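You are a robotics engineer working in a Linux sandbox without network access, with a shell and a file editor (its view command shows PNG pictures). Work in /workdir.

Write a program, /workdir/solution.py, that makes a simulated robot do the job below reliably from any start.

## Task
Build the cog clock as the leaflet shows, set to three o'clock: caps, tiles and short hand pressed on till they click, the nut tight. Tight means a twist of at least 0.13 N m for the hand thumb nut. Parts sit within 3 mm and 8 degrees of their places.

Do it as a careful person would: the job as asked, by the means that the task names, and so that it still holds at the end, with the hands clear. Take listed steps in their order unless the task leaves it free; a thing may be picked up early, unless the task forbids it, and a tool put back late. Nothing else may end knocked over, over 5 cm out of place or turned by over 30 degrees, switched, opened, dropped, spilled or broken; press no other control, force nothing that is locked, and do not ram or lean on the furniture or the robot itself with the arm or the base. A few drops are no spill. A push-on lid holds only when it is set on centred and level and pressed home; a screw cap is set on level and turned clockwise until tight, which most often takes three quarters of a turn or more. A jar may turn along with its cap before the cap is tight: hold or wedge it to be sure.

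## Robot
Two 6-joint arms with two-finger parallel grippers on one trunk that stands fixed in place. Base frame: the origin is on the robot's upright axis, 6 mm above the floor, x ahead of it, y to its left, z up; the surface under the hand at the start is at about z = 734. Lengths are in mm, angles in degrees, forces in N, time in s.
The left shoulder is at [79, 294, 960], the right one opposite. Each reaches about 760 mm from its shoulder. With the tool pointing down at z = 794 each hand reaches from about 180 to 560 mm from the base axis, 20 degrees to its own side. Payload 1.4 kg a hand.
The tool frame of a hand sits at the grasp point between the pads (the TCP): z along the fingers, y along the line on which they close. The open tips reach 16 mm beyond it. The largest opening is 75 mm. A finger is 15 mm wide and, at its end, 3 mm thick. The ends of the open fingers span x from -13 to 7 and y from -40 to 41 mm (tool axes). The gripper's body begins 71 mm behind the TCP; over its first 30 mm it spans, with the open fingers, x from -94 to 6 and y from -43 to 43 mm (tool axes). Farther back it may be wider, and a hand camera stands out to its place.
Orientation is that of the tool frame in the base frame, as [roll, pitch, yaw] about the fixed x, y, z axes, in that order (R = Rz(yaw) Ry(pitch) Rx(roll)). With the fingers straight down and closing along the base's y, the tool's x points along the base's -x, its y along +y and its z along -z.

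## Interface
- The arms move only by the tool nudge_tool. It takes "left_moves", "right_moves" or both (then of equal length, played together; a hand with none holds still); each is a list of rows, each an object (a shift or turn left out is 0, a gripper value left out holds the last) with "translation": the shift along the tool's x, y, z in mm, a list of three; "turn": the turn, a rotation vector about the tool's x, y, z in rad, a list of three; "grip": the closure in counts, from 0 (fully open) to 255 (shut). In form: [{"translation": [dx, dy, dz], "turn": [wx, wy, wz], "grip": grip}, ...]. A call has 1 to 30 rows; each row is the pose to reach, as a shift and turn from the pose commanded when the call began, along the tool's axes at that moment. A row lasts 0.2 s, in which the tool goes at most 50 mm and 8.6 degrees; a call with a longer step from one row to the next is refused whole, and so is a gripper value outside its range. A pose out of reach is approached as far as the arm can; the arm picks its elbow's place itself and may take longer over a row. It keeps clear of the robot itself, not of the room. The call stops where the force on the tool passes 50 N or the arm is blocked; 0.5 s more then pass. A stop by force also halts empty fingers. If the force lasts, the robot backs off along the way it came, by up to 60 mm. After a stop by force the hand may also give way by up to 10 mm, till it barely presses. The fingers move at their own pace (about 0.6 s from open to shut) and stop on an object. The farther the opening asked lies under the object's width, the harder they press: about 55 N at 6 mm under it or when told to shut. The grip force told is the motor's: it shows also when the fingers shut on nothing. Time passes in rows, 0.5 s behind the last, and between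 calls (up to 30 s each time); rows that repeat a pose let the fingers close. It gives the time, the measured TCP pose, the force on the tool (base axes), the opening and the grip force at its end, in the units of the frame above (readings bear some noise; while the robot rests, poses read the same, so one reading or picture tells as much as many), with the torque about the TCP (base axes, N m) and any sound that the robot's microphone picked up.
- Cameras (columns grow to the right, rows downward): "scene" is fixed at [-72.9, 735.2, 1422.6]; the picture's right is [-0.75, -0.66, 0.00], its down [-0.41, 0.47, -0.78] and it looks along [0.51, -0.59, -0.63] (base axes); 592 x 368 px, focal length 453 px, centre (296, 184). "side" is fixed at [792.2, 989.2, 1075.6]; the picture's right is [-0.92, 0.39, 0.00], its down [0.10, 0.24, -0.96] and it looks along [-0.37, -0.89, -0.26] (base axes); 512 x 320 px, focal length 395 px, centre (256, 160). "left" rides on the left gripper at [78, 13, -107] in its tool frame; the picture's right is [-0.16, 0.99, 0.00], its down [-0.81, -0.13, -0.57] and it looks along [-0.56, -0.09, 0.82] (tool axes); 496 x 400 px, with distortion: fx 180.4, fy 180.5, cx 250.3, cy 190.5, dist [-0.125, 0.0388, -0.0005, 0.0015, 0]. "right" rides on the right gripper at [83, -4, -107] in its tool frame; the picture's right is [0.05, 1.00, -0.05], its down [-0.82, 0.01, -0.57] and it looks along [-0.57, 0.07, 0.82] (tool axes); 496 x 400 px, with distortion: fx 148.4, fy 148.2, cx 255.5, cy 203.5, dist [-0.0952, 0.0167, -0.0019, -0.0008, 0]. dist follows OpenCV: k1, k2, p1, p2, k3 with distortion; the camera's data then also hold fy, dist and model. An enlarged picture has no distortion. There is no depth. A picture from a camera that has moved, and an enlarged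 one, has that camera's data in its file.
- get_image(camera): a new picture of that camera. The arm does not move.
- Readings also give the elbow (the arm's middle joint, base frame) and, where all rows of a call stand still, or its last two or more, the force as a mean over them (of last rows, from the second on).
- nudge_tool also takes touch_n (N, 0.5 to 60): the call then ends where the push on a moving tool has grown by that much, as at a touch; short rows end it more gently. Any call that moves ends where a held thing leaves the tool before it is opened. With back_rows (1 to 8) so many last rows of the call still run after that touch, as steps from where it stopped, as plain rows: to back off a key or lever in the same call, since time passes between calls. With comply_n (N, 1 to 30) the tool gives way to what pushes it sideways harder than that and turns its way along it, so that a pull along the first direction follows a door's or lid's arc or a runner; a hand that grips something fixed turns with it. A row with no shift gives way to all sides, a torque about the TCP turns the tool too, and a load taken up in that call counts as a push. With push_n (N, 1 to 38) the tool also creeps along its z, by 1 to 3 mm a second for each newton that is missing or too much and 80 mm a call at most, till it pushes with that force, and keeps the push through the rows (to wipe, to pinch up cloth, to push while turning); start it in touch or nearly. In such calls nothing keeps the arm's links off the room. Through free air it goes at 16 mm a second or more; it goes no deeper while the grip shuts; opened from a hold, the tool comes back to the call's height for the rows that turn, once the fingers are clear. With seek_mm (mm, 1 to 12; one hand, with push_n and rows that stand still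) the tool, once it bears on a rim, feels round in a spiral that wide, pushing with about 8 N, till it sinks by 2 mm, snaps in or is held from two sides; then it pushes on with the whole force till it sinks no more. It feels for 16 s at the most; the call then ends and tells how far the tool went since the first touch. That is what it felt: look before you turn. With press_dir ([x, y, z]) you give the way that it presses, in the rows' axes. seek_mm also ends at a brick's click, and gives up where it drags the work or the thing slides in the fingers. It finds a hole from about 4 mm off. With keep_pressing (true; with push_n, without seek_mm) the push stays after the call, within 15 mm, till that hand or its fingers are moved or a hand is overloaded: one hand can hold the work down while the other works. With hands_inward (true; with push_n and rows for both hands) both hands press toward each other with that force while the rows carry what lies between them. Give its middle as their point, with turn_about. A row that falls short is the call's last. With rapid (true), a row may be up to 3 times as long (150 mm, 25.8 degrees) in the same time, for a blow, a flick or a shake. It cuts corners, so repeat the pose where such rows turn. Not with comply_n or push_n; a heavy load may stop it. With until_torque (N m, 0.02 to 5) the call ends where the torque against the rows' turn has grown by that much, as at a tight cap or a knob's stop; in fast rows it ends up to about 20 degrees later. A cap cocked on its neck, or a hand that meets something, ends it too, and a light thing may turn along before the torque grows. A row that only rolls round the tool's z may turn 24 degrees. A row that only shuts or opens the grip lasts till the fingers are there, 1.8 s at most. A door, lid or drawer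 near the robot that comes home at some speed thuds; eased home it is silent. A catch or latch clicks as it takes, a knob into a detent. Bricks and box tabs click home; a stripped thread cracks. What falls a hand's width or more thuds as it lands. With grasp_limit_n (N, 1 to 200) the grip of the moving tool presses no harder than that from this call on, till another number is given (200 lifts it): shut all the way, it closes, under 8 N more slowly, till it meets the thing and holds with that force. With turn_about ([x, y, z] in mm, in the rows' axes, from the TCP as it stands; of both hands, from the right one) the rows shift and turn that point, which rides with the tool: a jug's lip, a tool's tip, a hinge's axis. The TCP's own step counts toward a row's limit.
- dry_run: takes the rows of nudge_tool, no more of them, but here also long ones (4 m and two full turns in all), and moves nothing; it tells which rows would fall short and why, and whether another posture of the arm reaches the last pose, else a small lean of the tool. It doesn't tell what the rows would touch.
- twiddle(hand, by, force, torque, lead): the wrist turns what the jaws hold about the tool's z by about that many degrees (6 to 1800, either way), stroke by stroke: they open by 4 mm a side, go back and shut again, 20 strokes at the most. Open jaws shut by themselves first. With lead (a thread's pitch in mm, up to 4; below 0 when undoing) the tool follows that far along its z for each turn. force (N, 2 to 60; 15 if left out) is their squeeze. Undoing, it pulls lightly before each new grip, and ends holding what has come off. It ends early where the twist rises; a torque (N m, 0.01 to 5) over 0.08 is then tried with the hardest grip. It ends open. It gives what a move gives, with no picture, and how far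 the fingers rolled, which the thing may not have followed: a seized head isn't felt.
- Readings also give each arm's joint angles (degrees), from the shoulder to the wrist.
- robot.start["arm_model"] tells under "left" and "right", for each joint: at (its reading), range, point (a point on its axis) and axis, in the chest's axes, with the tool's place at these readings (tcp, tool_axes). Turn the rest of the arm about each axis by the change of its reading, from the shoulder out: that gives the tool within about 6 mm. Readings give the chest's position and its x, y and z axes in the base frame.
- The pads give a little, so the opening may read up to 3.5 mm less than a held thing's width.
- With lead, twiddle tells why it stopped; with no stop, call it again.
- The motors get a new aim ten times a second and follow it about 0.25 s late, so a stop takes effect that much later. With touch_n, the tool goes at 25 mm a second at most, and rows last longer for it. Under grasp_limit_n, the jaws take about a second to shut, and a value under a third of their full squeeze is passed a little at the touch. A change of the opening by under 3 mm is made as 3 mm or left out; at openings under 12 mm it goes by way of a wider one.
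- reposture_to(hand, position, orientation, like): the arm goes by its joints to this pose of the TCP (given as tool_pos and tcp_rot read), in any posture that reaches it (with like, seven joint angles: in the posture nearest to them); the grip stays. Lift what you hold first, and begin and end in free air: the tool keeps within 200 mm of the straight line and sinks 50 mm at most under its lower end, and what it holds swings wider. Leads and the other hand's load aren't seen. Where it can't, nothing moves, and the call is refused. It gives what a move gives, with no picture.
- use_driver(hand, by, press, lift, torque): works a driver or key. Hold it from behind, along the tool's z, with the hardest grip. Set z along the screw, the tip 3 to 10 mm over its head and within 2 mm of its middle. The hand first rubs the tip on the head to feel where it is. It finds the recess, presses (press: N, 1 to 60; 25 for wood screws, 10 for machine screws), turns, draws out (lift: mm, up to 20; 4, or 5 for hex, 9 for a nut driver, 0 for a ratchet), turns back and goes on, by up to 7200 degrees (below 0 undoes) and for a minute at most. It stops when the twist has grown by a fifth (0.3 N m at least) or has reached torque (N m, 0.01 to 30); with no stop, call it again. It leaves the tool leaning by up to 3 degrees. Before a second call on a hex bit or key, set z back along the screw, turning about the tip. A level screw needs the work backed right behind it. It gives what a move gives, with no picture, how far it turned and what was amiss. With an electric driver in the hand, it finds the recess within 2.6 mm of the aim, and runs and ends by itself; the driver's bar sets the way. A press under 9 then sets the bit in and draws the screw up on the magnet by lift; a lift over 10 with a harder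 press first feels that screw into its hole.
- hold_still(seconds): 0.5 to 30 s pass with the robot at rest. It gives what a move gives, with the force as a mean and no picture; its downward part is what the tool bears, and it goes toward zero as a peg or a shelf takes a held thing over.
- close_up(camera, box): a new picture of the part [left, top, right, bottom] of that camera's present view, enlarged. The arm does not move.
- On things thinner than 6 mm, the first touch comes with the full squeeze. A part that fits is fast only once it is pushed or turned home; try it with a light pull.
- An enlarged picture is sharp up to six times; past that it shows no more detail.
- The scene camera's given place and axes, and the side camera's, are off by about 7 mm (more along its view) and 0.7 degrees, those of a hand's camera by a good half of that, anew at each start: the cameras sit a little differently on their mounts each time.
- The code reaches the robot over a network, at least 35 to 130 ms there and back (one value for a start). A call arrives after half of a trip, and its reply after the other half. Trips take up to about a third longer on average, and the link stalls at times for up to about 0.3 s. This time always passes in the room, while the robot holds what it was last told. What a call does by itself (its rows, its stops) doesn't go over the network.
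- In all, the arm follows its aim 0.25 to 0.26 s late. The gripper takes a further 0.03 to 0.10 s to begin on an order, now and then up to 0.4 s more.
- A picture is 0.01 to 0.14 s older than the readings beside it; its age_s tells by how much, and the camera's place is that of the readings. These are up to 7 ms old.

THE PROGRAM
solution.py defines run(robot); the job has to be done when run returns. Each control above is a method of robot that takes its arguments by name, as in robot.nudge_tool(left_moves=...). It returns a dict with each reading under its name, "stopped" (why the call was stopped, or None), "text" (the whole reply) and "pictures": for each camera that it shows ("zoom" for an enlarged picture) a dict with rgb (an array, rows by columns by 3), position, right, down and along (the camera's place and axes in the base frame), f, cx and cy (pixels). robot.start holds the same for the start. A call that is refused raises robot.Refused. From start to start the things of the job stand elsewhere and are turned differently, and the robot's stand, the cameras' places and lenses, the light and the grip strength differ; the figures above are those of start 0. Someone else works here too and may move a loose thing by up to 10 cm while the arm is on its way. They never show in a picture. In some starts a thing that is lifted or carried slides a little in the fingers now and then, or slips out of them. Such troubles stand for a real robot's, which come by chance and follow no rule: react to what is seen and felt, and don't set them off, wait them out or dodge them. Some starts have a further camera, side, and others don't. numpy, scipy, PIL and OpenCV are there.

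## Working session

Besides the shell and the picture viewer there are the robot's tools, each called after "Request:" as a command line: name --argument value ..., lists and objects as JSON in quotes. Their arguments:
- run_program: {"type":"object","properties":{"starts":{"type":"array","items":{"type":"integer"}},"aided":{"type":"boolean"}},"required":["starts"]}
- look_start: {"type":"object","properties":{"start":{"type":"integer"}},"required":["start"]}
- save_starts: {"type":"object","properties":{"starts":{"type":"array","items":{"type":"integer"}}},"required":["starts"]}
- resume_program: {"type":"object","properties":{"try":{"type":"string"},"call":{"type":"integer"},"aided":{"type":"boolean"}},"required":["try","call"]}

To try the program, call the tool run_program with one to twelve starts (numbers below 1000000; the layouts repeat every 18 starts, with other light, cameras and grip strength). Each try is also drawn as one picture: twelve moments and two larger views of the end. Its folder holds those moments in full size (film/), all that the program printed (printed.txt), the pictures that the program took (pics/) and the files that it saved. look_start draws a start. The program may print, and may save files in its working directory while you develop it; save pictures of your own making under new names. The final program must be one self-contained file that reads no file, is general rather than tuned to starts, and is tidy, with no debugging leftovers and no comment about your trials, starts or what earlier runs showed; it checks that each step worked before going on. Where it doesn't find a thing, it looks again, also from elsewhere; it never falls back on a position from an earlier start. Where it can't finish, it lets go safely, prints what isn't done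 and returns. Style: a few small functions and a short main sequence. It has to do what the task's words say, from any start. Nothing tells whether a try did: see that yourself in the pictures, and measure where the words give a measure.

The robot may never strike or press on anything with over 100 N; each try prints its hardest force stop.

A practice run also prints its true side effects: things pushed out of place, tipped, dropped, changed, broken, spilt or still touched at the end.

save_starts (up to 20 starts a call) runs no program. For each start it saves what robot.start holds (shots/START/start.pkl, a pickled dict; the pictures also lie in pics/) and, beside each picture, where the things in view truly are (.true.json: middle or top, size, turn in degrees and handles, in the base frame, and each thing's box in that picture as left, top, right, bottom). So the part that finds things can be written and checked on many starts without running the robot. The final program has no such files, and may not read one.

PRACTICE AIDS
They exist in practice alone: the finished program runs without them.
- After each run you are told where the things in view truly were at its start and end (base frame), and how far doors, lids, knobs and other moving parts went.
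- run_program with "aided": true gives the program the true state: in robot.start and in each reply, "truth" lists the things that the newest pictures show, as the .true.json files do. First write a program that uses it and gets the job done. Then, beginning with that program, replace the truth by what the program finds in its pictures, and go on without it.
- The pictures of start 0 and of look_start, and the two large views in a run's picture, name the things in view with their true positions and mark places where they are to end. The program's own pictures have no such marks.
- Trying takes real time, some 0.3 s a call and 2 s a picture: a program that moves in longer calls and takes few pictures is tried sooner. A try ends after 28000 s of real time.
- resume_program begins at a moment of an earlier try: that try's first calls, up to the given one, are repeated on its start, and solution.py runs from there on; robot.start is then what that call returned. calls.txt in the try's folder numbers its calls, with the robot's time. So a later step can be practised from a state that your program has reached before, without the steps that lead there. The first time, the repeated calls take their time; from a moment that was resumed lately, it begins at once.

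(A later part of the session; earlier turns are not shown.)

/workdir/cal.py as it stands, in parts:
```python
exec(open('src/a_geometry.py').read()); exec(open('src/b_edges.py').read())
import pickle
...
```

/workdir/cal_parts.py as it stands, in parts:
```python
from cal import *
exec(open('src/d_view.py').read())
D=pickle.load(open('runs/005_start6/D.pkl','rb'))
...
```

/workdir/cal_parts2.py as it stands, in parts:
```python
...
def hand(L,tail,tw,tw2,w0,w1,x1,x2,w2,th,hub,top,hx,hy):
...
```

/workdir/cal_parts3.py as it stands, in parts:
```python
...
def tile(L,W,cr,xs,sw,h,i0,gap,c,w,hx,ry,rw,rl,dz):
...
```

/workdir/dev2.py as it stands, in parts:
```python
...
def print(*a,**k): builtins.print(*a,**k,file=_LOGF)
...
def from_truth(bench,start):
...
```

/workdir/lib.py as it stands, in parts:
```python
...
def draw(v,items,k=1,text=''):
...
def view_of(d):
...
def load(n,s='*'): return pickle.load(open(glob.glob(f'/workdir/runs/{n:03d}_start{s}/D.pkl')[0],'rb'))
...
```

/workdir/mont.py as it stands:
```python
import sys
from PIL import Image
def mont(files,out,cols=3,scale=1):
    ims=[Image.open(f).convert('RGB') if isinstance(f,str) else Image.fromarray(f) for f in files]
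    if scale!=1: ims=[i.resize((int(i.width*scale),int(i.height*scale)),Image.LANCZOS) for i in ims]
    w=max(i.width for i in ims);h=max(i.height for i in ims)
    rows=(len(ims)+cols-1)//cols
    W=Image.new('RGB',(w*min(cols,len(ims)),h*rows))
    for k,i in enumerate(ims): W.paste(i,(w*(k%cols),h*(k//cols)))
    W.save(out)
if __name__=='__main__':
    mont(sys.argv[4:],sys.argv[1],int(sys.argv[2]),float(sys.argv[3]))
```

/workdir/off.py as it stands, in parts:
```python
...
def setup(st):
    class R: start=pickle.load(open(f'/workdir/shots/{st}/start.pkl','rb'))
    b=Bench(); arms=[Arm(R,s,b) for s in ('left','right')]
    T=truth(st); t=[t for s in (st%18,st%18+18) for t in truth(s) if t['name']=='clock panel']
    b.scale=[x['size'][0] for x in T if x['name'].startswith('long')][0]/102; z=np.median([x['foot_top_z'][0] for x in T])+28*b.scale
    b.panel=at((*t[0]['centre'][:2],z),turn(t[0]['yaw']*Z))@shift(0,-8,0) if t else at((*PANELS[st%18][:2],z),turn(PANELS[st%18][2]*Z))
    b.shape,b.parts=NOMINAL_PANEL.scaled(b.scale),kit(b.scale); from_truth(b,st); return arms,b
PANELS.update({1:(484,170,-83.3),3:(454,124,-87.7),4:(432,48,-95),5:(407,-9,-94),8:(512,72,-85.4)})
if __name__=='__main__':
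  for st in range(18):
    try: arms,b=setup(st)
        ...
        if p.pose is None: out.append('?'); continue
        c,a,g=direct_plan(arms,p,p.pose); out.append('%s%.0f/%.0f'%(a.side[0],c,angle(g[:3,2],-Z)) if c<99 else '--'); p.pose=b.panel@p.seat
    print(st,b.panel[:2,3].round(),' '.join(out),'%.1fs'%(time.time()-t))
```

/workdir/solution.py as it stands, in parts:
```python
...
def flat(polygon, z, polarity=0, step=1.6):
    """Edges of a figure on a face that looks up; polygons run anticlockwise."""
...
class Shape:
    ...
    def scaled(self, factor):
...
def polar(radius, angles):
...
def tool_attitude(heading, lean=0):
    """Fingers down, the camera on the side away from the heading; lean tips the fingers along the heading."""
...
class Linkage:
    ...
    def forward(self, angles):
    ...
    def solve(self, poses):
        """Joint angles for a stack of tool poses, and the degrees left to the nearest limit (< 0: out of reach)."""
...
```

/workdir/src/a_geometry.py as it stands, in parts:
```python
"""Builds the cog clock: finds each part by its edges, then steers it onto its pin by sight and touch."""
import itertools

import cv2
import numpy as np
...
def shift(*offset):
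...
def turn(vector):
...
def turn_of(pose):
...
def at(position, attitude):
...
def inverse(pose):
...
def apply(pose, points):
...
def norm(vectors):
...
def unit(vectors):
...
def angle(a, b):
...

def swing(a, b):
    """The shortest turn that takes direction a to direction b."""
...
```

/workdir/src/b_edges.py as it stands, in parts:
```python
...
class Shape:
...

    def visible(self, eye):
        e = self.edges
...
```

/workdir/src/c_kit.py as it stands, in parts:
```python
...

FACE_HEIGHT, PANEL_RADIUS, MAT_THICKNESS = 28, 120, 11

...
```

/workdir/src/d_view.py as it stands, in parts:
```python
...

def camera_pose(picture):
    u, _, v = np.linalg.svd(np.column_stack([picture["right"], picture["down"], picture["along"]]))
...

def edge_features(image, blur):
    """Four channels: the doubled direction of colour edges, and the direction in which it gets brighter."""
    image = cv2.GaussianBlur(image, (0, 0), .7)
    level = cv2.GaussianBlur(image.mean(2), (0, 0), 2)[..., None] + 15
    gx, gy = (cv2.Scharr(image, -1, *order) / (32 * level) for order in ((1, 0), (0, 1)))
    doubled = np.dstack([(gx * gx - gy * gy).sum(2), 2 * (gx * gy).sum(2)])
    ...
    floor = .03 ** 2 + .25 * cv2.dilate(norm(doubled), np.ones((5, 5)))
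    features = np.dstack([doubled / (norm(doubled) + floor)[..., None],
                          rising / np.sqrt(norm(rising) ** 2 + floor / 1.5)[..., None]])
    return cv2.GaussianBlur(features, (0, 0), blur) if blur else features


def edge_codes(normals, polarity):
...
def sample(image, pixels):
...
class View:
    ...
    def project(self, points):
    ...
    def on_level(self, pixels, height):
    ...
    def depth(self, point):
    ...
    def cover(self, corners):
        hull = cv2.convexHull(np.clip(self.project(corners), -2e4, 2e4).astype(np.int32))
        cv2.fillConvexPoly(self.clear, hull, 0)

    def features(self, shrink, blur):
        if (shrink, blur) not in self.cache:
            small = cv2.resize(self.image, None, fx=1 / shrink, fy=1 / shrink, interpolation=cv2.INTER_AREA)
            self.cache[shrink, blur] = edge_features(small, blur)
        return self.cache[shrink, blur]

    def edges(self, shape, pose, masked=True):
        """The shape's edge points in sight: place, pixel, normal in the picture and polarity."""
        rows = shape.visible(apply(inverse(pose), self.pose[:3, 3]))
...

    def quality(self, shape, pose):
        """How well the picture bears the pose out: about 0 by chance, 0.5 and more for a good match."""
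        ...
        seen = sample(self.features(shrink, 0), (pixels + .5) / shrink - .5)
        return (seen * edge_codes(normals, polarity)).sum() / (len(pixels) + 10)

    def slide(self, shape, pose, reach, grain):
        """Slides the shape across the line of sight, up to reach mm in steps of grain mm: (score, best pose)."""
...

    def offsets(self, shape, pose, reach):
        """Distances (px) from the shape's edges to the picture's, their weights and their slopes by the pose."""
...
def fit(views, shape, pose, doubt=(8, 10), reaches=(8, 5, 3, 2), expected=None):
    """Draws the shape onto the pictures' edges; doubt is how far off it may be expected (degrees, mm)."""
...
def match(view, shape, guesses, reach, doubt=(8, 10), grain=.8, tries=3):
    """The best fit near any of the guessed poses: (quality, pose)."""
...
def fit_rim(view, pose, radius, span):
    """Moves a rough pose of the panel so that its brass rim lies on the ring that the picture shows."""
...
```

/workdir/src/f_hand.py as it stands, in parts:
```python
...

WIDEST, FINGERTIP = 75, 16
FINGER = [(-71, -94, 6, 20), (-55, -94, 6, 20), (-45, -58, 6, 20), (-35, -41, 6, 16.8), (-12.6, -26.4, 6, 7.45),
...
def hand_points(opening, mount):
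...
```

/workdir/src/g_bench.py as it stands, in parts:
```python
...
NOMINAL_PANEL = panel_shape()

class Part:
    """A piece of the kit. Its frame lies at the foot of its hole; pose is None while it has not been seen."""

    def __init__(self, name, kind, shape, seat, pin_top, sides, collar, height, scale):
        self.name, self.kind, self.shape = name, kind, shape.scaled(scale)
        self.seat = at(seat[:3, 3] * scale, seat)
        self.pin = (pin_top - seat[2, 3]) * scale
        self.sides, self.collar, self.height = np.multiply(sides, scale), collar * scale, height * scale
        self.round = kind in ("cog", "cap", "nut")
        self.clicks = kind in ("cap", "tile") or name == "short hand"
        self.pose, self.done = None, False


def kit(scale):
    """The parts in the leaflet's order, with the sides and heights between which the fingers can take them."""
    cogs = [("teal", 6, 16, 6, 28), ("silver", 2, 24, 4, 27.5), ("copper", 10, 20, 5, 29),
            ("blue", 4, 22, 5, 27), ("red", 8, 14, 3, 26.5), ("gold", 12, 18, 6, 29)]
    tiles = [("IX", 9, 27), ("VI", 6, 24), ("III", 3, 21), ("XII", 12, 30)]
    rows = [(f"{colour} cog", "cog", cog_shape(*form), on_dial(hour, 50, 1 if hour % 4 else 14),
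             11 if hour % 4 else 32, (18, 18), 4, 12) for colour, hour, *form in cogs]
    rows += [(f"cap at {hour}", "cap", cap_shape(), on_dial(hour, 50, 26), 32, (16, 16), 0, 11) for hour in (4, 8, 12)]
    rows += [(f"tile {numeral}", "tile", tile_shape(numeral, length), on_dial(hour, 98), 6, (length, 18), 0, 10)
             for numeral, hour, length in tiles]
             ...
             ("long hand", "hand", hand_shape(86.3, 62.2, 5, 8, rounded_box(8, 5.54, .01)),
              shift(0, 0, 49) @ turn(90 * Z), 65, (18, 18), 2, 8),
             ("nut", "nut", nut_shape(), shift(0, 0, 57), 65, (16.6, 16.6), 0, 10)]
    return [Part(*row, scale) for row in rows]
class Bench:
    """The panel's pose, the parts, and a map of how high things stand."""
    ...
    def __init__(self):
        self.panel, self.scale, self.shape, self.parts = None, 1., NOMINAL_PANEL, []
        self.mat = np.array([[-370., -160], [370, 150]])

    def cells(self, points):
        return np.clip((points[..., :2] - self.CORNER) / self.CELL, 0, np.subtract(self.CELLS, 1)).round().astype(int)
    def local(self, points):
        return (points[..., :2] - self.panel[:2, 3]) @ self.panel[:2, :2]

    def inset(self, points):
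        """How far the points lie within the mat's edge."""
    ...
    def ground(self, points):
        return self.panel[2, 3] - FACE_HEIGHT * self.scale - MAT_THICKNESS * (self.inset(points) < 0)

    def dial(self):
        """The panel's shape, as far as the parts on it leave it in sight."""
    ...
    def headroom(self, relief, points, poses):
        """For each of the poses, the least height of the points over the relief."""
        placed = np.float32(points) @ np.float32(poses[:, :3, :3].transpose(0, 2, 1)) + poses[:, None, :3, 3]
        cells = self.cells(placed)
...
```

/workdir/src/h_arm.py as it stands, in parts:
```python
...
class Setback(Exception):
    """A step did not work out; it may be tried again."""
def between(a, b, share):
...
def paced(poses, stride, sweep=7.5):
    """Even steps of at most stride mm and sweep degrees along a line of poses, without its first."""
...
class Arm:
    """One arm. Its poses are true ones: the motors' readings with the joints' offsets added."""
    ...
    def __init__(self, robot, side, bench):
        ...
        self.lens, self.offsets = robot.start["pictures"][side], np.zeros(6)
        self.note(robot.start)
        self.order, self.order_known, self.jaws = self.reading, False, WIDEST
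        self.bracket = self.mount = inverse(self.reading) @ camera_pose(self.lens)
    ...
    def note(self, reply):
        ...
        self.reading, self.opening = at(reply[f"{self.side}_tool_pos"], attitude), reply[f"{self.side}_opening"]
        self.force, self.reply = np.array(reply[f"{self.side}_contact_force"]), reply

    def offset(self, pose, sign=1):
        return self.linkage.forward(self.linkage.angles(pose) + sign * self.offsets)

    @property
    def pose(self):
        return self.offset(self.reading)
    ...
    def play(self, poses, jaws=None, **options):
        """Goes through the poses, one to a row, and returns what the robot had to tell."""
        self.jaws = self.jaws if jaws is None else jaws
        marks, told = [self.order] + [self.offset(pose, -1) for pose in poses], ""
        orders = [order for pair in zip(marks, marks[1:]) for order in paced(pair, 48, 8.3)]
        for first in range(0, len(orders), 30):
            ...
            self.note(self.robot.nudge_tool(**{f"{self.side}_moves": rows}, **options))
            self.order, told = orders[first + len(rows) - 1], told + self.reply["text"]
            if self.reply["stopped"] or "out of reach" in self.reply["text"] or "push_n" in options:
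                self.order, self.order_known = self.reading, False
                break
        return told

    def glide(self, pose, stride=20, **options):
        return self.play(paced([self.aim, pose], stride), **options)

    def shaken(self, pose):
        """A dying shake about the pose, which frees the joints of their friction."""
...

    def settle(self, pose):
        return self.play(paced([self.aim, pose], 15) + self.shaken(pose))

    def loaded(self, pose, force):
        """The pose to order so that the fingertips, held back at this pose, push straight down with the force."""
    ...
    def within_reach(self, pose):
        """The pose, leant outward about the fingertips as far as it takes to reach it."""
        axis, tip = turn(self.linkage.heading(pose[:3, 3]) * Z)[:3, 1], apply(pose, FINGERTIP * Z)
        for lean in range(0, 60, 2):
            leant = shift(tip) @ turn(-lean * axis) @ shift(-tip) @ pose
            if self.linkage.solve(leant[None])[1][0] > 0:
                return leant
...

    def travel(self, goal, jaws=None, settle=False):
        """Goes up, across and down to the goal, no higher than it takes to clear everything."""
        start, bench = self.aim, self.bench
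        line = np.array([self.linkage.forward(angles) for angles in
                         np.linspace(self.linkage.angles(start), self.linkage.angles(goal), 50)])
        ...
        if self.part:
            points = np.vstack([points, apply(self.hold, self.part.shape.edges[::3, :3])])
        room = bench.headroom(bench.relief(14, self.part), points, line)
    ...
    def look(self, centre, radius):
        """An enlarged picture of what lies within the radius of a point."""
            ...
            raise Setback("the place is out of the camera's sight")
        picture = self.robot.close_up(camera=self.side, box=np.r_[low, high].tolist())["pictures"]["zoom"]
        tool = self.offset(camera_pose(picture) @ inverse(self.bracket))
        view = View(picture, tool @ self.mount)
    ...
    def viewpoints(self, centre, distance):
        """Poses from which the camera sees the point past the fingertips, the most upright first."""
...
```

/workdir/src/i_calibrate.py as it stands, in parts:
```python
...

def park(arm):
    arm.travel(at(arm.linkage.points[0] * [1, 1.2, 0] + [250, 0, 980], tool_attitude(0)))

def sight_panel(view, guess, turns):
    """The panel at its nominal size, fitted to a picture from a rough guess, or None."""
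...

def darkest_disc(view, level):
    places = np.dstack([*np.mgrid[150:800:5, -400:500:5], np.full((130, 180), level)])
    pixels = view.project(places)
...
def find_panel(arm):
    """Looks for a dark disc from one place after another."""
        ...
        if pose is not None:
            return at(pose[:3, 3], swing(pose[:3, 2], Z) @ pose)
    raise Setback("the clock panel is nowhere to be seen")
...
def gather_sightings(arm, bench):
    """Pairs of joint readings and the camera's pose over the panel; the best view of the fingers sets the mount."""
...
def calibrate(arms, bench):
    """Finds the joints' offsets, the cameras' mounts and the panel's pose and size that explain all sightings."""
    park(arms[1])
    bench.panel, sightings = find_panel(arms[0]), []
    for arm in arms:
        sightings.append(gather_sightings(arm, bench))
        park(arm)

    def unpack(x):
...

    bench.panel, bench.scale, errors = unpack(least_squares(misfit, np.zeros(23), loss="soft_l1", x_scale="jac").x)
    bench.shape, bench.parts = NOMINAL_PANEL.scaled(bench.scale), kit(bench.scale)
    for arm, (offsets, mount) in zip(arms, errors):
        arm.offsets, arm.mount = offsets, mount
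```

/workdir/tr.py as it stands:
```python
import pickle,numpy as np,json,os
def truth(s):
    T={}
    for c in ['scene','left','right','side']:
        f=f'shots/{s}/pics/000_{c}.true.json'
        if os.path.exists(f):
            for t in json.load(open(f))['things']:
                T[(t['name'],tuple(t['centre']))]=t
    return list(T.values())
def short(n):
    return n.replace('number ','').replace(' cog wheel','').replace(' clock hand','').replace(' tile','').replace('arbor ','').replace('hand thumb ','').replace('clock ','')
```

View /workdir/v/a.png

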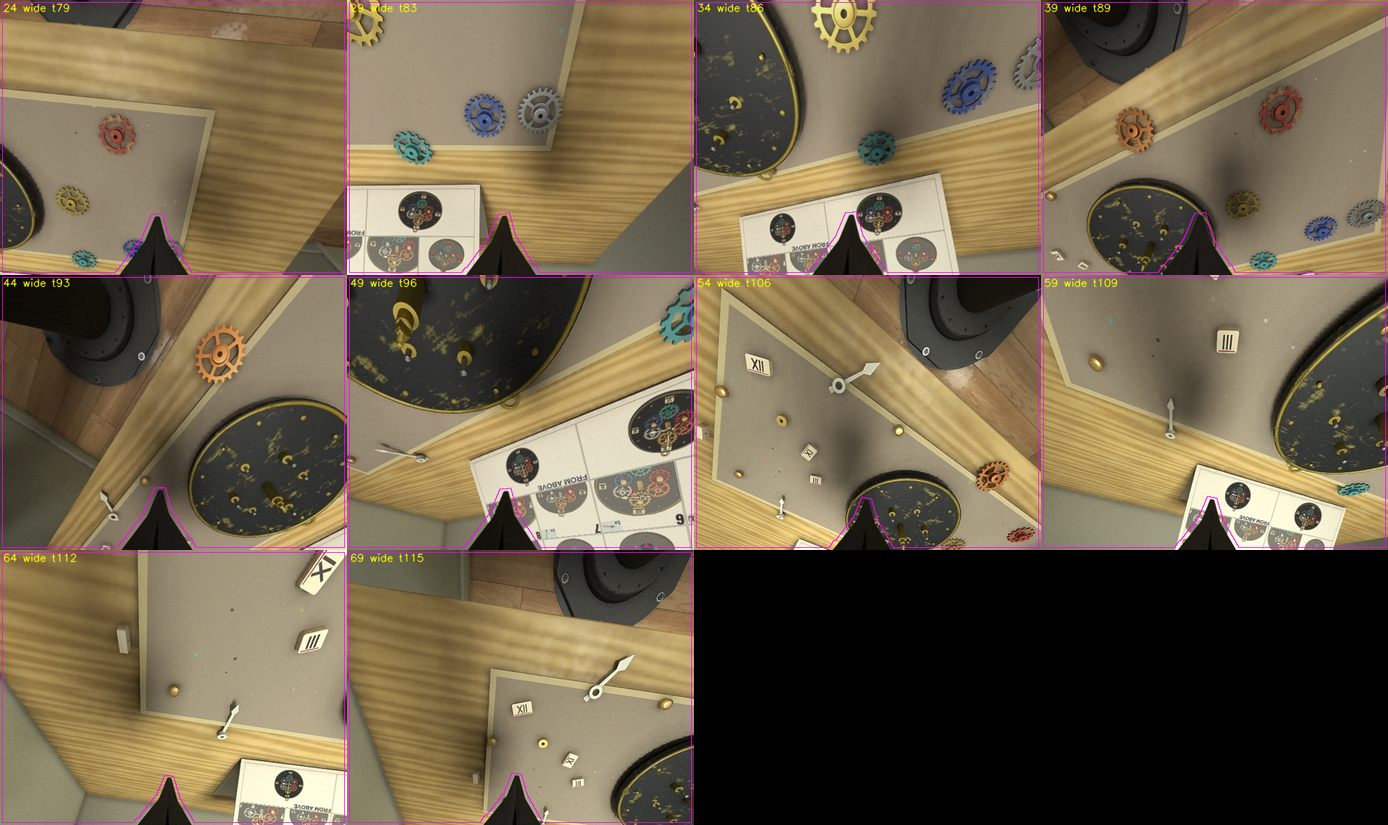

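```bash
cd /workdir && python - <<'E'
s=open('src/d_view.py').read()
s=s.replace('''        cv2.fillConvexPoly(self.clear, hull, 0)

    def features(self, shrink, blur):
        if (shrink, blur) not in self.cache:
            small = cv2.resize(self.image, None, fx=1 / shrink, fy=1 / shrink, interpolation=cv2.INTER_AREA)
            self.cache[shrink, blur] = edge_features(small, blur)
''','''        cv2.fillConvexPoly(self.clear, hull, 0)
        self.cache = {}

    def features(self, shrink, blur):
        if (shrink, blur) not in self.cache:
            image, clear = (cv2.resize(layer, None, fx=1 / shrink, fy=1 / shrink, interpolation=cv2.INTER_AREA)
                            for layer in (self.image, self.clear))
            features = edge_features(image) * clear[..., None]
            self.cache[shrink, blur] = cv2.GaussianBlur(features, (0, 0), blur) if blur else features
''')
s=s.replace('def edge_features(image, blur):','def edge_features(image):')
s=s.replace('''    features = np.dstack([doubled / (norm(doubled) + floor)[..., None],
                          rising / np.sqrt(norm(rising) ** 2 + floor / 1.5)[..., None]])
    return cv2.GaussianBlur(features, (0, 0), blur) if blur else features
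''','''    return np.dstack([doubled / (norm(doubled) + floor)[..., None],
                      rising / np.sqrt(norm(rising) ** 2 + floor / 1.5)[..., None]])
''')
s=s.replace('''    def offsets(self, shape, pose, reach):''','''    def spin(self, shape, pose):
        """Turns the shape about its own axis: (score, best pose)."""
        rows = shape.edges[shape.edges[:, 11] > .99]
        ends = [self.project(apply(pose, points @ SPINS[:, :3, :3].transpose(0, 2, 1)))
                for points in (rows[:, :3], rows[:, :3] + .01 * rows[:, 3:6])]
        normals = (unit(ends[1] - ends[0])[..., ::-1] * [1, -1]).reshape(-1, 2)
        shrink = max(1, round(.7 * self.focal / self.depth(pose[:3, 3])))
        seen = sample(self.features(shrink, .8), (ends[0] + .5) / shrink - .5)
        scores = (seen * edge_codes(normals, np.tile(rows[:, 13], len(SPINS))).reshape(seen.shape)).sum((1, 2))
        return scores.max() / (len(rows) + 10), pose @ SPINS[scores.argmax()]

    def offsets(self, shape, pose, reach):''')
s=s.replace('''def camera_pose(picture):''','''SPINS = np.array([turn(by * Z) for by in range(0, 360, 2)])


def camera_pose(picture):''')
open('src/d_view.py','w').write(s)
E
cat > src/j_find.py <<'E'

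# ---------------------------------------------------------------- finding the parts

SURE = .36  # the least quality of a match that is believed


def attitudes(part, thorough):
    """Ways in which the part may lie; a cog's or a hand's turn about its own axis is found later."""
    spins = SPINS[::9] if part.kind == "tile" else SPINS[:1]
    if not thorough:
        return spins
    if part.hub:
        return [*spins] + [spin @ turn(by * X) for by in (11, 24) for spin in SPINS[::20]]
    if part.kind == "tile":
        tips = [turn(by * axis) for axis in (X, Y) for by in (-90, -50, -25, 25, 50, 90)] + [turn(180 * X)]
    else:
        tips = [turn(by * X) for by in (30, 60, 90, 135, 180)[:3 if part.kind == "nut" else 5]]
    return [*spins] + [spin @ tip for tip in tips for spin in SPINS[::9]]


def recognise(view, part, centre, reach, thorough):
    """The best match for the part within reach of a point: (quality, pose)."""
    guesses = [at(centre, attitude) @ shift(-part.middle) for attitude in attitudes(part, thorough)]
    if part.hub:
        hubs = [match(view, part.hub, [guess], reach, doubt=(1, 6))[1] for guess in guesses]
        guesses, reach = [view.spin(part.shape, hub)[1] for hub in hubs], 2
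    return match(view, part.shape, guesses, reach, tries=6 if thorough else 2)


def busy_spots(view, level):
    """Places where edges of many directions meet, unlike wood grain and straight borders."""
    doubled = view.features(1, 0)[..., :2]
    business = cv2.GaussianBlur(norm(doubled), (0, 0), 7) - norm(cv2.GaussianBlur(doubled, (0, 0), 7))
    peaks = (business == cv2.dilate(business, np.ones((31, 31)))) & (business > .025)
    return view.on_level(np.argwhere(peaks)[:, ::-1], level), business[peaks]


def find_mat(views, bench):
    """Sets the mat's edges by the lighter border that runs along them."""
    for side, axis in np.ndindex(2, 2):
        outward = np.arange(*((280, 440), (122, 200))[axis])
        local = ((2 * side - 1) * outward[:, None] * (X, Y)[axis] - FACE_HEIGHT * bench.scale * Z
                 + np.linspace(-1, 1, 70)[:, None, None] * (130 * Y, 330 * X)[axis])
        points, rise = apply(bench.panel, local), np.zeros(len(outward) - 4)
        for view in views:
            pixels = view.project(points)
            light = np.log(sample(view.smooth, pixels).mean(2) + 10)
            seen = sample(view.clear, pixels).all(1) & (norm(points - view.pose[:3, 3]) < 450).all(1)
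            rise += np.clip(light[seen, 4:] - light[seen, :-4], -.15, .15).sum(0)
        first = (rise >= rise.max() / 2).argmax()
        bench.mat[side, axis] = (2 * side - 1) * (outward[first + rise[first:first + 7].argmax()] + 2 + MAT_BORDER)

E
python - <<'E'
s=open('/workdir/src/c_kit.py').read()
s=s.replace("FACE_HEIGHT, PANEL_RADIUS, MAT_THICKNESS = 28, 120, 11","FACE_HEIGHT, PANEL_RADIUS, MAT_THICKNESS, MAT_BORDER = 28, 120, 11, 8")
open('/workdir/src/c_kit.py','w').write(s)
s=open('/workdir/src/b_edges.py').read()
s=s.replace('''    def visible(self, eye):''','''    def turned_part(self, radius):
        """The edges within the radius that look the same however the shape is turned about its axis."""
        out = norm(self.edges[:, :2])
        return Shape([self.edges[(abs((self.edges[:, :2] * self.edges[:, 3:5]).sum(1)) < .15 * out) & (out < radius)]])

    def visible(self, eye):''')
open('/workdir/src/b_edges.py','w').write(s)
s=open('/workdir/src/g_bench.py').read()
s=s.replace('''        self.round = kind''','''        self.middle = self.height / 2 * Z
        self.hub = self.shape.turned_part(21 * scale if kind == "cog" else 10) if collar else None
        self.round = kind''').replace("(16.6, 16.6)","(17, 17)")
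open('/workdir/src/g_bench.py','w').write(s)
E
cat > an12.py <<'E'
from lib import *
import time,sys
exec('def from_truth'+open('/workdir/dev2.py').read().split('def from_truth')[1])
for st in (0,2,3,4,5,8):
    D=load(11,st); S=pickle.load(open(f'runs/011_start{st}/S.pkl','rb')); b=Bench(); b.panel,b.scale=S['panel'],S['scale']; b.parts=kit(b.scale); from_truth(b,st)
    W=[view_of(d) for d in D if d['tag']=='wide']; find_mat(W,b); print(st,b.mat.ravel())
    C=[d['centre'] for d in D if d['tag']=='wide']; best={p.name:[] for p in b.parts if p.pose is not None}; false=[]
    for v,c in zip(W,C):
        P,B=busy_spots(v,c[2]+5); L=b.local(P); k=(norm(P-c)<190)&(norm(L)>135)&(abs(L[:,0])<450)&(abs(L[:,1])<215); P,B=P[k],B[k]; used=np.zeros(len(P),bool)
        for p in b.parts:
            if p.pose is None: continue
            d=norm(P[:,:2]-p.pose[:2,3]); used|=d<(45 if p.kind!='hand' else 90)
            if norm(p.pose[:3,3]-c)<150 and sample(v.clear,v.project(p.pose[None,:3,3]))[0]: best[p.name].append(int(1000*B[d<30].max()) if (d<30).any() else 0)
        false+=list((B[~used]*1000).astype(int))
    print({k[:8]:v for k,v in best.items() if not v or min(v)<60},sorted(map(int,false)))
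E
python an12.py
```

```text
0 [-381. -154.  376.  145.]
{} [25, 27, 27, 27, 30, 31, 32, 34, 38, 41, 42, 45, 45, 46, 48, 49, 49, 49, 51, 51, 53, 54, 55, 56, 58, 61, 62, 65, 66, 66, 67, 68, 69, 69, 72, 72, 73, 73, 73, 75, 75, 75, 75, 77, 77, 77, 78, 80, 80, 84, 85, 86, 86, 94, 94, 95, 96, 97, 101, 102, 107, 108, 109, 114, 117, 118, 121, 123, 129, 133, 137, 138, 141, 148, 149, 150, 151, 151, 152, 153, 154, 155, 156, 157, 160, 165, 168, 168, 171, 171, 176, 180, 180, 186, 189, 190, 194, 195, 197, 201, 204, 214, 219, 228, 238, 239, 249, 251, 277, 285, 299, 311, 315, 316, 321, 323, 337, 337, 344, 344, 382, 407, 480]
2 [-372. -167.  370.  151.]
{'tile III': [0]} [25, 25, 26, 27, 27, 30, 31, 31, 32, 35, 36, 37, 38, 38, 42, 42, 43, 43, 45, 46, 47, 47, 47, 49, 51, 51, 51, 53, 54, 54, 56, 57, 57, 58, 62, 63, 64, 64, 65, 65, 66, 66, 67, 67, 68, 69, 69, 70, 71, 71, 72, 72, 72, 72, 73, 73, 73, 73, 74, 74, 75, 75, 76, 76, 76, 78, 80, 80, 82, 82, 84, 86, 86, 87, 87, 88, 88, 89, 90, 91, 91, 95, 99, 104, 106, 107, 107, 108, 109, 111, 112, 114, 116, 120, 120, 122, 124, 124, 125, 130, 130, 130, 133, 133, 137, 140, 144, 144, 145, 148, 154, 154, 155, 157, 161, 168, 182, 186, 186, 190, 191, 194, 199, 200, 200, 212, 212, 222, 231, 233, 237, 240, 248, 264, 266, 269, 270, 331, 333, 333, 337, 343, 347, 351, 358, 382, 383, 392, 392, 396, 401, 429]
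3 [-358. -164.  357.  150.]
{} [25, 25, 26, 27, 28, 30, 33, 33, 35, 35, 36, 37, 37, 37, 37, 38, 39, 40, 40, 41, 43, 44, 44, 45, 46, 46, 46, 47, 48, 50, 50, 53, 53, 53, 54, 55, 55, 55, 56, 56, 56, 58, 58, 59, 60, 61, 62, 62, 63, 64, 64, 65, 65, 66, 67, 68, 68, 69, 69, 70, 70, 70, 70, 72, 72, 73, 74, 74, 75, 78, 79, 80, 81, 81, 83, 86, 86, 86, 87, 88, 89, 92, 96, 98, 98, 99, 105, 106, 107, 109, 110, 111, 113, 113, 114, 115, 116, 122, 123, 125, 125, 127, 128, 128, 131, 132, 133, 138, 140, 142, 144, 150, 155, 156, 160, 165, 208, 263, 295, 298, 304, 321, 323, 325, 330, 332, 358, 375, 385, 388]
4 [-367. -160.  362.  148.]
{'silver c': []} [32, 33, 33, 34, 36, 36, 36, 36, 37, 37, 38, 39, 43, 45, 47, 47, 49, 50, 50, 51, 51, 59, 60, 61, 61, 61, 61, 62, 66, 66, 66, 72, 74, 75, 76, 76, 78, 78, 79, 79, 80, 80, 81, 81, 82, 82, 82, 83, 83, 83, 84, 85, 86, 86, 87, 87, 88, 89, 89, 90, 90, 90, 92, 93, 94, 94, 95, 95, 95, 95, 97, 97, 98, 98, 99, 99, 100, 100, 100, 102, 103, 105, 105, 106, 108, 108, 108, 111, 111, 112, 112, 114, 114, 115, 116, 117, 117, 117, 117, 117, 117, 120, 120, 121, 121, 121, 121, 122, 122, 122, 123, 124, 124, 125, 127, 127, 128, 128, 129, 129, 130, 130, 131, 131, 132, 132, 132, 133, 133, 133, 135, 136, 136, 136, 138, 139, 139, 140, 140, 141, 142, 143, 143, 143, 144, 146, 150, 150, 150, 150, 152, 153, 155, 156, 159, 161, 161, 163, 168, 168, 170, 174, 176, 176, 184, 185, 188, 192, 205, 211, 212, 215, 219, 220, 241, 253, 266, 272, 298, 308, 321, 335, 347]
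5 [-359. -155.  359.  139.]
{} [25, 26, 27, 27, 27, 27, 28, 28, 28, 28, 29, 30, 31, 31, 34, 36, 36, 36, 36, 37, 39, 39, 40, 40, 41, 41, 41, 41, 42, 42, 43, 43, 43, 44, 44, 45, 45, 45, 45, 48, 49, 49, 49, 49, 52, 52, 53, 54, 54, 55, 56, 56, 57, 57, 57, 58, 58, 59, 59, 61, 61, 62, 62, 62, 63, 63, 64, 64, 65, 65, 65, 65, 68, 68, 69, 69, 70, 70, 70, 72, 72, 72, 73, 73, 74, 74, 74, 74, 75, 75, 75, 75, 76, 76, 76, 76, 77, 77, 78, 78, 78, 78, 79, 79, 81, 81, 81, 82, 83, 83, 85, 86, 87, 87, 89, 92, 95, 95, 97, 97, 98, 98, 99, 101, 102, 102, 104, 109, 110, 112, 114, 119, 122, 126, 127, 129, 134, 137, 138, 140, 140, 142, 144, 145, 149, 154, 155, 157, 172, 179, 180, 186, 205, 237, 257, 293, 335, 347, 348, 348, 355, 380, 381, 382, 388, 388]
8 [-377. -156.  377.  144.]
{'cap at 4': [0]} [26, 26, 30, 30, 30, 32, 32, 35, 36, 38, 38, 38, 39, 40, 40, 41, 42, 42, 42, 42, 43, 43, 45, 45, 46, 46, 46, 47, 47, 47, 47, 47, 48, 49, 49, 51, 51, 51, 52, 52, 53, 53, 54, 57, 57, 58, 58, 58, 59, 59, 59, 60, 60, 61, 63, 63, 65, 65, 65, 67, 68, 69, 69, 70, 70, 71, 71, 71, 71, 72, 72, 73, 73, 73, 74, 74, 74, 74, 74, 77, 79, 80, 82, 82, 82, 83, 83, 84, 84, 86, 88, 88, 90, 93, 94, 95, 96, 97, 98, 99, 99, 102, 102, 104, 105, 106, 107, 109, 110, 110, 110, 113, 114, 115, 116, 117, 117, 118, 118, 122, 125, 130, 132, 132, 135, 139, 140, 141, 142, 143, 145, 149, 150, 153, 156, 156, 161, 161, 163, 168, 169, 171, 173, 174, 176, 181, 188, 194, 196, 200, 215, 217, 254, 278, 315, 321, 321, 349, 349, 367, 371, 377, 380, 414]
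```

```bash
cd /workdir && python - <<'E'
s=open('src/j_find.py').read()
a=s.index('def busy_spots'); b=s.index('def find_mat')
s=s[:a]+'''def busy_spots(view, centre, radius):
    """Places where edges of many directions meet, unlike wood grain and straight borders; the busiest first."""
    steps = np.arange(-radius, radius)
    places = centre + steps[:, None, None] * X + steps[:, None] * Y
    pixels = view.project(places)
    colour = cv2.GaussianBlur(np.log(sample(view.image, pixels) + 20), (0, 0), 1)
    slopes = np.gradient(colour, axis=0) + 1j * np.gradient(colour, axis=1)
    doubled = (slopes ** 2).sum(2) * cv2.erode(sample(view.clear, pixels), np.ones((9, 9)))
    doubled = np.dstack([doubled.real, doubled.imag]) / (abs(doubled)[..., None] + .1 ** 2)
    business = cv2.GaussianBlur(norm(doubled), (0, 0), 7) - norm(cv2.GaussianBlur(doubled, (0, 0), 7))
    peaks = (business == cv2.dilate(business, np.ones((31, 31)))) & (business > .02) & (norm(places - centre) < radius)
    order = np.argsort(-business[peaks])
    return places[peaks][order], business[peaks][order]


'''+s[b:]
open('src/j_find.py','w').write(s)
s=open('an12.py').read()
s=s.replace("busy_spots(v,c[2]+5)","busy_spots(v,c+5*Z,190)").replace("false+=list((B[~used]*1000).astype(int))","false+=[(int(x*1000),*b.local(y).astype(int).tolist()) for x,y in zip(B[~used],P[~used])]")
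s=s.replace("min(v)<60},sorted(map(int,false)))","min(v)<90},len(false),sum(f[0]>40 for f in false),[f for f in sorted(false)[::-1] if f[2]<190 and np.hypot(*f[1:])>160][:8])")
open('an12.py','w').write(s)
E
python an12.py
```

```text
0 [-381. -154.  376.  145.]
{} 34 20 [(498, 338, 42), (417, 336, 37), (280, 373, -151), (272, 375, 136), (240, -375, -148), (226, -387, 55), (213, -386, -41), (187, 387, 67)]
2 [-372. -167.  370.  151.]
{} 39 26 [(452, 346, 2), (388, 343, -4), (285, -370, 144), (257, 374, 126), (236, -379, -38), (235, -377, 42), (221, 365, -164), (219, -366, -162)]
3 [-358. -164.  357.  150.]
{} 26 16 [(241, -355, 145), (238, -355, -158), (236, 355, 143), (228, -351, -157), (194, -366, -39), (178, 371, 47), (173, 371, 70), (172, 367, 37)]
4 [-367. -160.  362.  148.]
{'silver c': []} 35 17 [(544, -177, -165), (297, 359, 141), (245, -360, -154), (165, -375, -134), (159, -358, -147), (132, -374, 22), (73, -178, 156), (68, 167, 169)]
5 [-359. -155.  359.  139.]
{} 34 24 [(233, 356, 135), (227, -354, 131), (212, -351, -152), (204, -353, 134), (194, -365, -45), (186, 368, 36), (178, 370, -114), (161, 371, 70)]
8 [-377. -156.  377.  144.]
{} 45 24 [(269, 380, 146), (262, 372, -152), (203, -384, 46), (200, -385, -43), (196, -371, -149), (187, -384, -10), (183, 385, -114), (170, 383, -88)]
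```

```bash
cd /workdir && cat > an13.py <<'E'
from lib import *
import time,sys
exec('def from_truth'+open('/workdir/dev2.py').read().split('def from_truth')[1])
ims=[]
for st in map(int,sys.argv[1:]):
    D=load(11,st); S=pickle.load(open(f'runs/011_start{st}/S.pkl','rb')); b=Bench(); b.panel,b.scale=S['panel'],S['scale']; b.parts=kit(b.scale); from_truth(b,st); t=time.time(); out=[]
    for i,d in enumerate(D):
        if d['tag']!='wide': continue
        c=d['centre']; P,B=busy_spots(view_of(d),c+5*Z,130); L=b.local(P); k=(norm(L)>135)&(abs(L[:,1])<215)&(B>.05)
        T=[view_of(x) for x in D[i+1:i+5]]
        for p in P[k]:
            v=min(T,key=lambda v:norm((v.project(p)-v.centre)/v.centre))
            r=sorted([(*recognise(v,x,p,30 if x.hub else 12,False),x) for x in b.parts if x.name not in('cap at 8','cap at 12')],key=lambda h:-h[0])
            tr=min([x for x in b.parts if x.pose is not None],key=lambda x:norm(x.pose[:2,3]-p[:2])); near=norm(tr.pose[:2,3]-p[:2])<35
            nm=lambda x:x.name.replace('tile ','').split()[0]
            if near or r[0][0]>.27: out.append((nm(tr) if near else '-')+':'+','.join('%s%d'%('*' if near and nm(x)==nm(tr) else nm(x),q*100) for q,_,x in r[:2]))
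            if st==8 and abs(b.local(p)[0])>375 and len(ims)<4: ims.append(draw(v,[]))
    print(st,'%.0fs'%(time.time()-t),' '.join(out))
mont(ims,'v/a.png',4,.7)
E
python an13.py 2 5 8
```

```text
2 17s gold:*54,nut47 gold:*54,nut47 red:teal0,silver0 -:XII42,cap28 teal:long9,short4 blue:*52,nut46 red:cap20,long18 teal:short21,long14 blue:short8,long7 silver:long2,teal0 copper:*53,nut42 IX:*52,XII45 VI:teal0,silver0 cap:long16,teal0 XII:*64,III42 VI:short9,long7 short:long8,silver3 cap:teal0,silver0 cap:*59,nut40 long:*51,nut39 -:cap54,nut33 long:*45,teal5 III:XII16,short13 XII:short31,long17 cap:short7,teal2 short:teal0,silver0 III:teal0,silver0 nut:long1,teal0
5 14s gold:*54,nut43 red:*54,nut48 silver:teal0,*0 -:long41,teal0 silver:*56,gold44 teal:long7,short1 -:III36,IX35 teal:*0,silver0 teal:*0,silver0 blue:cap24,short23 gold:*47,nut40 copper:*58,nut48 short:*5,long5 IX:*57,VI39 VI:*68,III44 nut:*55,cap37 III:*60,VI52 cap:*62,nut38 long:*60,short40 -:short27,long15 -:long32,short31 long:short7,*6 VI:teal0,silver0 nut:*29,cap28 IX:long4,teal0 III:long5,blue0 cap:short13,long12 cap:long15,teal0 XII:*23,III22
8 16s red:*51,nut47 silver:*51,nut48 blue:*56,nut49 teal:nut24,cap24 teal:short19,long17 gold:*57,teal37 blue:teal0,silver0 copper:*51,nut42 red:teal0,silver0 gold:teal0,silver0 copper:IX23,III21 cap:teal0,silver0 IX:short5,long5 short:*65,cap42 cap:short11,copper7 nut:*55,cap36 III:teal0,silver0 III:*66,IX42 long:*25,nut19 long:*1,teal0 cap:*48,nut36 VI:cap21,III19 VI:cap19,IX17 XII:*66,VI46 short:teal0,silver0 nut:long11,short5 cap:long25,copper6 cap:teal0,silver0
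```

View /workdir/v/a.png

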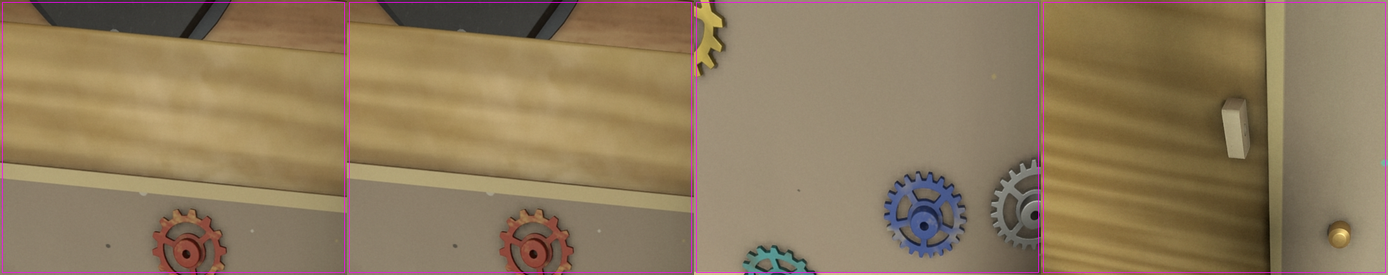

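```bash
cd /workdir && python - <<'E'
s=open('src/d_view.py').read()
s=s.replace("return (seen * edge_codes(normals, polarity)).sum() / (len(pixels) + 10)","""count = max(len(pixels), least * len(self.edges(shape, pose, masked=False)[0]))
        return (seen * edge_codes(normals, polarity)).sum() / (count + 10)""").replace("def quality(self, shape, pose):","def quality(self, shape, pose, least=.55):")
open('src/d_view.py','w').write(s)

s=open('src/g_bench.py').read()
a=s.index('class Part:'); b=s.index('def kit(scale)')
s=s[:a]+'''class Part:
    """A piece of the kit. Its frame lies at the foot of its hole; pose is None while its place is not known."""

    def __init__(self, name, kind, shape, seat, pin_top, sides, collar, height, scale):
        self.name, self.kind, self.shape = name, kind, shape.scaled(scale)
        self.seat, self.pin = at(seat[:3, 3] * scale, seat), (pin_top - seat[2, 3]) * scale
        self.sides, self.collar, self.middle = np.multiply(sides, scale), collar * scale, height * scale / 2 * Z
        self.points = self.shape.edges[:, :3]
        self.radius = norm(self.points[:, :2]).max()
        self.hub = self.shape.turned_part(21 if kind == "cog" else 10) if kind in ("cog", "hand") else None
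        self.round = kind in ("cog", "cap", "nut")
        self.clicks = kind in ("cap", "tile") or name == "short hand"
        self.pose, self.trust, self.last_seen, self.done = None, 0, None, False

    def lose(self, pose):
        self.pose, self.trust, self.last_seen = None, 0, apply(pose, self.middle)


'''+s[b:]
s=s.replace("(18, 18), 4, 12)","(18, 18), 4.5, 12)").replace("(16, 16), 0, 11)","(16, 16), 2.3, 11)").replace("(length, 18), 0, 10)","(length, 18), 2.3, 10)").replace("(17, 17), 0, 10)","(17, 17), 2, 10)").replace("(18, 18), 2, 8)","(18, 18), 1.5, 8)")
s=s.replace("""        self.mat = np.array([[-370., -160], [370, 150]])
""","""        self.mat_pose, self.mat = None, np.array([[-370., -160], [370, 150]])
""")
s=s.replace("return (points[..., :2] - self.panel[:2, 3]) @ self.panel[:2, :2]","return (points[..., :2] - self.mat_pose[:2, 3]) @ self.mat_pose[:2, :2]")
s=s.replace("return self.panel[2, 3] - FACE_HEIGHT * self.scale - MAT_THICKNESS","return self.mat_pose[2, 3] - MAT_THICKNESS")
s=s.replace('''    def cells(self, points):''','''    def set_out(self, panel, scale):
        self.panel, self.scale, self.mat_pose = panel, scale, panel @ shift(-FACE_HEIGHT * scale * Z)
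        self.shape, self.parts = NOMINAL_PANEL.scaled(scale), kit(scale)

    def cells(self, points):''')
s=s.replace('''        placed = np.float32(points) @''','''        if len(poses) > 100:
            return np.concatenate([self.headroom(relief, points, half) for half in np.array_split(poses, 2)])
        placed = np.float32(points) @''')
open('src/g_bench.py','w').write(s)

s=open('src/i_calibrate.py').read()
a=s.index('def park(arm)'); b=s.index('def sight_panel')
s=s[:a]+s[b:]
s=s.replace('''    park(arms[1])
    bench.panel, sightings = find_panel(arms[0]), []
    for arm in arms:
        sightings.append(gather_sightings(arm, bench))
        park(arm)
''','''    bench.set_out(find_panel(arms[0]), 1.)
    sightings = [gather_sightings(arm, bench) for arm in arms]
''')
s=s.replace('''    bench.panel, bench.scale, errors = unpack(least_squares(misfit, np.zeros(23), loss="soft_l1", x_scale="jac").x)
    bench.shape, bench.parts = NOMINAL_PANEL.scaled(bench.scale), kit(bench.scale)
''','''    panel, scale, errors = unpack(least_squares(misfit, np.zeros(23), loss="soft_l1", x_scale="jac").x)
    bench.set_out(panel, scale)
''')
open('src/i_calibrate.py','w').write(s)

s=open('src/h_arm.py').read()
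s=s.replace('''        self.note(robot.start)
''','''        self.partner, self.parked, self.clicked = None, False, False
        self.note(robot.start)
''')
s=s.replace('''np.array(reply[f"{self.side}_contact_force"]), reply
''','''np.array(reply[f"{self.side}_contact_force"]), reply
        self.twist = reply[f"{self.side}_wrist_torque"][2]
        self.listen(reply)

    def listen(self, reply):
        self.clicked |= bool(re.search("heard:.*(snap|click)", reply.get("text") or ""))
''')
s=s.replace('''        """Goes through the poses, one to a row, and returns what the robot had to tell."""''','''        """Goes through the poses, one to a row where the steps allow it."""''')
s=s.replace('''        marks, told = [self.order] + [self.offset(pose, -1) for pose in poses], ""
''','''        marks = [self.order] + [self.offset(self.within_reach(pose), -1) for pose in poses]
''')
s=s.replace('''            self.order, told = orders[first + len(rows) - 1], told + self.reply["text"]
            if self.reply["stopped"] or "out of reach" in self.reply["text"] or "push_n" in options:
                self.order, self.order_known = self.reading, False
                break
        return told

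    def glide(self, pose, stride=20, **options):
        return self.play(paced([self.aim, pose], stride), **options)
''','''            self.order = orders[first + len(rows) - 1]
            if self.reply["stopped"] or "out of reach" in self.reply["text"]:
                self.order, self.order_known = self.reading, False
                break

    def grip(self, jaws, **options):
        self.play([self.aim] * 2, jaws, **options)

    def glide(self, pose, stride=10):
        self.play(paced([self.aim, pose], stride))

    def creep(self, pose):
        """Makes up for what the fingertips fall short of the pose."""
        for _ in range(3):
            error = apply(pose, FINGERTIP * Z) - apply(self.pose, FINGERTIP * Z)
            if norm(error) < 1:
                break
            self.glide(shift(np.clip(error, -2.5, 2.5)) @ self.aim)
''')
s=s.replace('''    def settle(self, pose):
        return self.play(paced([self.aim, pose], 15) + self.shaken(pose))
''','''    def stirred(self, start, end):
        """A way between two poses on which the wrist makes the fingertips circle by a few millimetres."""
        return [self.linkage.forward(self.linkage.angles(self.within_reach(between(start, end, row / 10)))
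                                     + 1.7 * self.LAG * [0, 0, 0, np.cos(1.4 * row), np.sin(1.4 * row), 0])
                for row in range(11)] + [end]
''')
s=s.replace('''        axis, tip = turn(self.linkage.heading(pose[:3, 3]) * Z)[:3, 1], apply(pose, FINGERTIP * Z)
        for lean in range(0, 60, 2):
            leant = shift(tip) @ turn(-lean * axis) @ shift(-tip) @ pose
            if self.linkage.solve(leant[None])[1][0] > 0:''','''        axis, tip = turn(self.linkage.heading(pose[:3, 3]) * Z)[:3, 1], apply(pose, FINGERTIP * Z)
        for lean in range(60):
            leant = shift(tip) @ turn(-lean * axis) @ shift(-tip) @ pose
            if self.linkage.solve(leant[None])[1][0] > 0:''')
s=s.replace('''        start, bench = self.aim, self.bench
''','''        start, bench = self.aim, self.bench
''')
s=s.replace('''    def travel(self, goal, jaws=None, settle=False):
        """Goes up, across and down to the goal, no higher than it takes to clear everything."""
''','''    def park(self):
        if not self.parked:
            self.cross(at(self.linkage.points[0] * [1, 1.2, 0] + [250, 0, 980], tool_attitude(0)))
            self.parked = True

    def travel(self, goal, **options):
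        self.partner.park()
        self.parked = False
        self.cross(goal, **options)

    def cross(self, goal, jaws=None, settle=False):
        """Goes up, across and down to the goal, no higher than it takes to clear everything."""
''')
s=s.replace("apply(self.hold, self.part.shape.edges[::3, :3])","apply(self.hold, self.part.points[::3])")
s=s.replace('''        picture = self.robot.close_up(camera=self.side, box=np.r_[low, high].tolist())["pictures"]["zoom"]
''','''        reply = self.robot.close_up(camera=self.side, box=np.r_[low, high].tolist())
        self.listen(reply)
        picture = reply["pictures"]["zoom"]
''')
open('src/h_arm.py','w').write(s)
s=open('src/a_geometry.py').read().replace("import itertools\n","import itertools\nimport re\n")
s=s.replace('''def swing(a, b):''','''def tilt(pose):
    return angle(pose[:3, 2], Z)


def level(pose):
    return at(pose[:3, 3], swing(pose[:3, 2], Z) @ pose)


def swing(a, b):''')
open('src/a_geometry.py','w').write(s)
s=open('src/i_calibrate.py').read().replace("return at(pose[:3, 3], swing(pose[:3, 2], Z) @ pose)","return level(pose)").replace("def darkest_disc(view, level)","def darkest_disc(view, height)").replace("(130, 180), level)","(130, 180), height)")
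open('src/i_calibrate.py','w').write(s)
s=open('src/d_view.py').read().replace("    level = cv2.Gauss","    light = cv2.Gauss").replace("(32 * level)","(32 * light)")
open('src/d_view.py','w').write(s)

s=open('src/j_find.py').read()
a=s.index('def recognise'); b=s.index('def busy_spots')
s=s[:a]+'''def recognise(view, part, spot, thorough):
    """The best match for the part near a point: (quality, pose, part)."""
    guesses = [at(spot, attitude) @ shift(-part.middle) for attitude in attitudes(part, thorough)]
    if part.hub:
        hubs = [match(view, part.hub, [guess], 30, doubt=(1, 6))[1] for guess in guesses]
        guesses = [view.spin(part.shape, hub) for hub in hubs]
    return *match(view, part.shape, guesses, 2 if part.hub else 16, tries=6 if thorough else 2), part


def identify(view, bench, spot, thorough, credit=0):
    """Takes note of the loose part that lies at a point, unless a better match for it is known elsewhere."""
    loose = sorted((part for part in bench.parts if not part.done), key=lambda part: -part.trust)
    loose = {part.name.split(" at ")[0]: part for part in loose}.values()
    taken = [apply(part.pose, part.middle) for part in bench.parts if part.pose is not None]

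    def best_of(hits):
        hits = [hit for hit in hits if all(norm(apply(hit[1], hit[2].middle) - place) > 12 for place in taken)]
        return max(hits, key=lambda hit: hit[0] + .12 * bool(hit[2].hub), default=(0, None, bench.parts[0]))

    hits = [recognise(view, part, spot, False) for part in loose]
    if thorough and best_of(hits)[0] < .5:
        hits += [recognise(view, part, spot, True) for part in loose if part.pose is None]
    quality, pose, part = best_of(hits)
    if quality > SURE and quality + credit > part.trust:
        part.pose, part.trust = pose, quality + credit


'''+s[b:]
s=s.replace("(business > .02)","(business > .05)").replace('''    order = np.argsort(-business[peaks])
    return places[peaks][order], business[peaks][order]
''','''    return pixels[peaks][np.argsort(norm(places[peaks] - centre))]
''').replace('''"""Places where edges of many directions meet, unlike wood grain and straight borders; the busiest first."""''','''"""Pixels where edges of many directions meet, unlike wood grain and straight borders; the nearest first."""''')
s=s.replace("""(X, Y)[axis] - FACE_HEIGHT * bench.scale * Z
""","""(X, Y)[axis]
""").replace("points, rise = apply(bench.panel, local)","points, rise = apply(bench.mat_pose, local)")
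s+='''
def scan(arms, centre, wanted, effort):
    """Looks down on a stretch of the bench for the wanted parts; with more effort, from a less usual side."""
    arm = min(arms, key=lambda arm: norm(centre - arm.linkage.points[0]))
    bench, poses = arm.bench, arm.viewpoints(centre, 290)
    if len(poses) == 0:
        return []
    arm.travel(poses[min(25 * (effort // 2), len(poses) - 1)], jaws=0)
    wide = arm.look(centre, 200)
    for pixel in busy_spots(wide, centre + 5 * Z, 160):
        spot, above = (wide.on_level(pixel, pose[2, 3] + 5) for pose in (bench.mat_pose, bench.panel))
        on_panel = norm(above - bench.panel[:3, 3]) < PANEL_RADIUS
        spot, (x, y) = above if on_panel else spot, abs(bench.local(spot))
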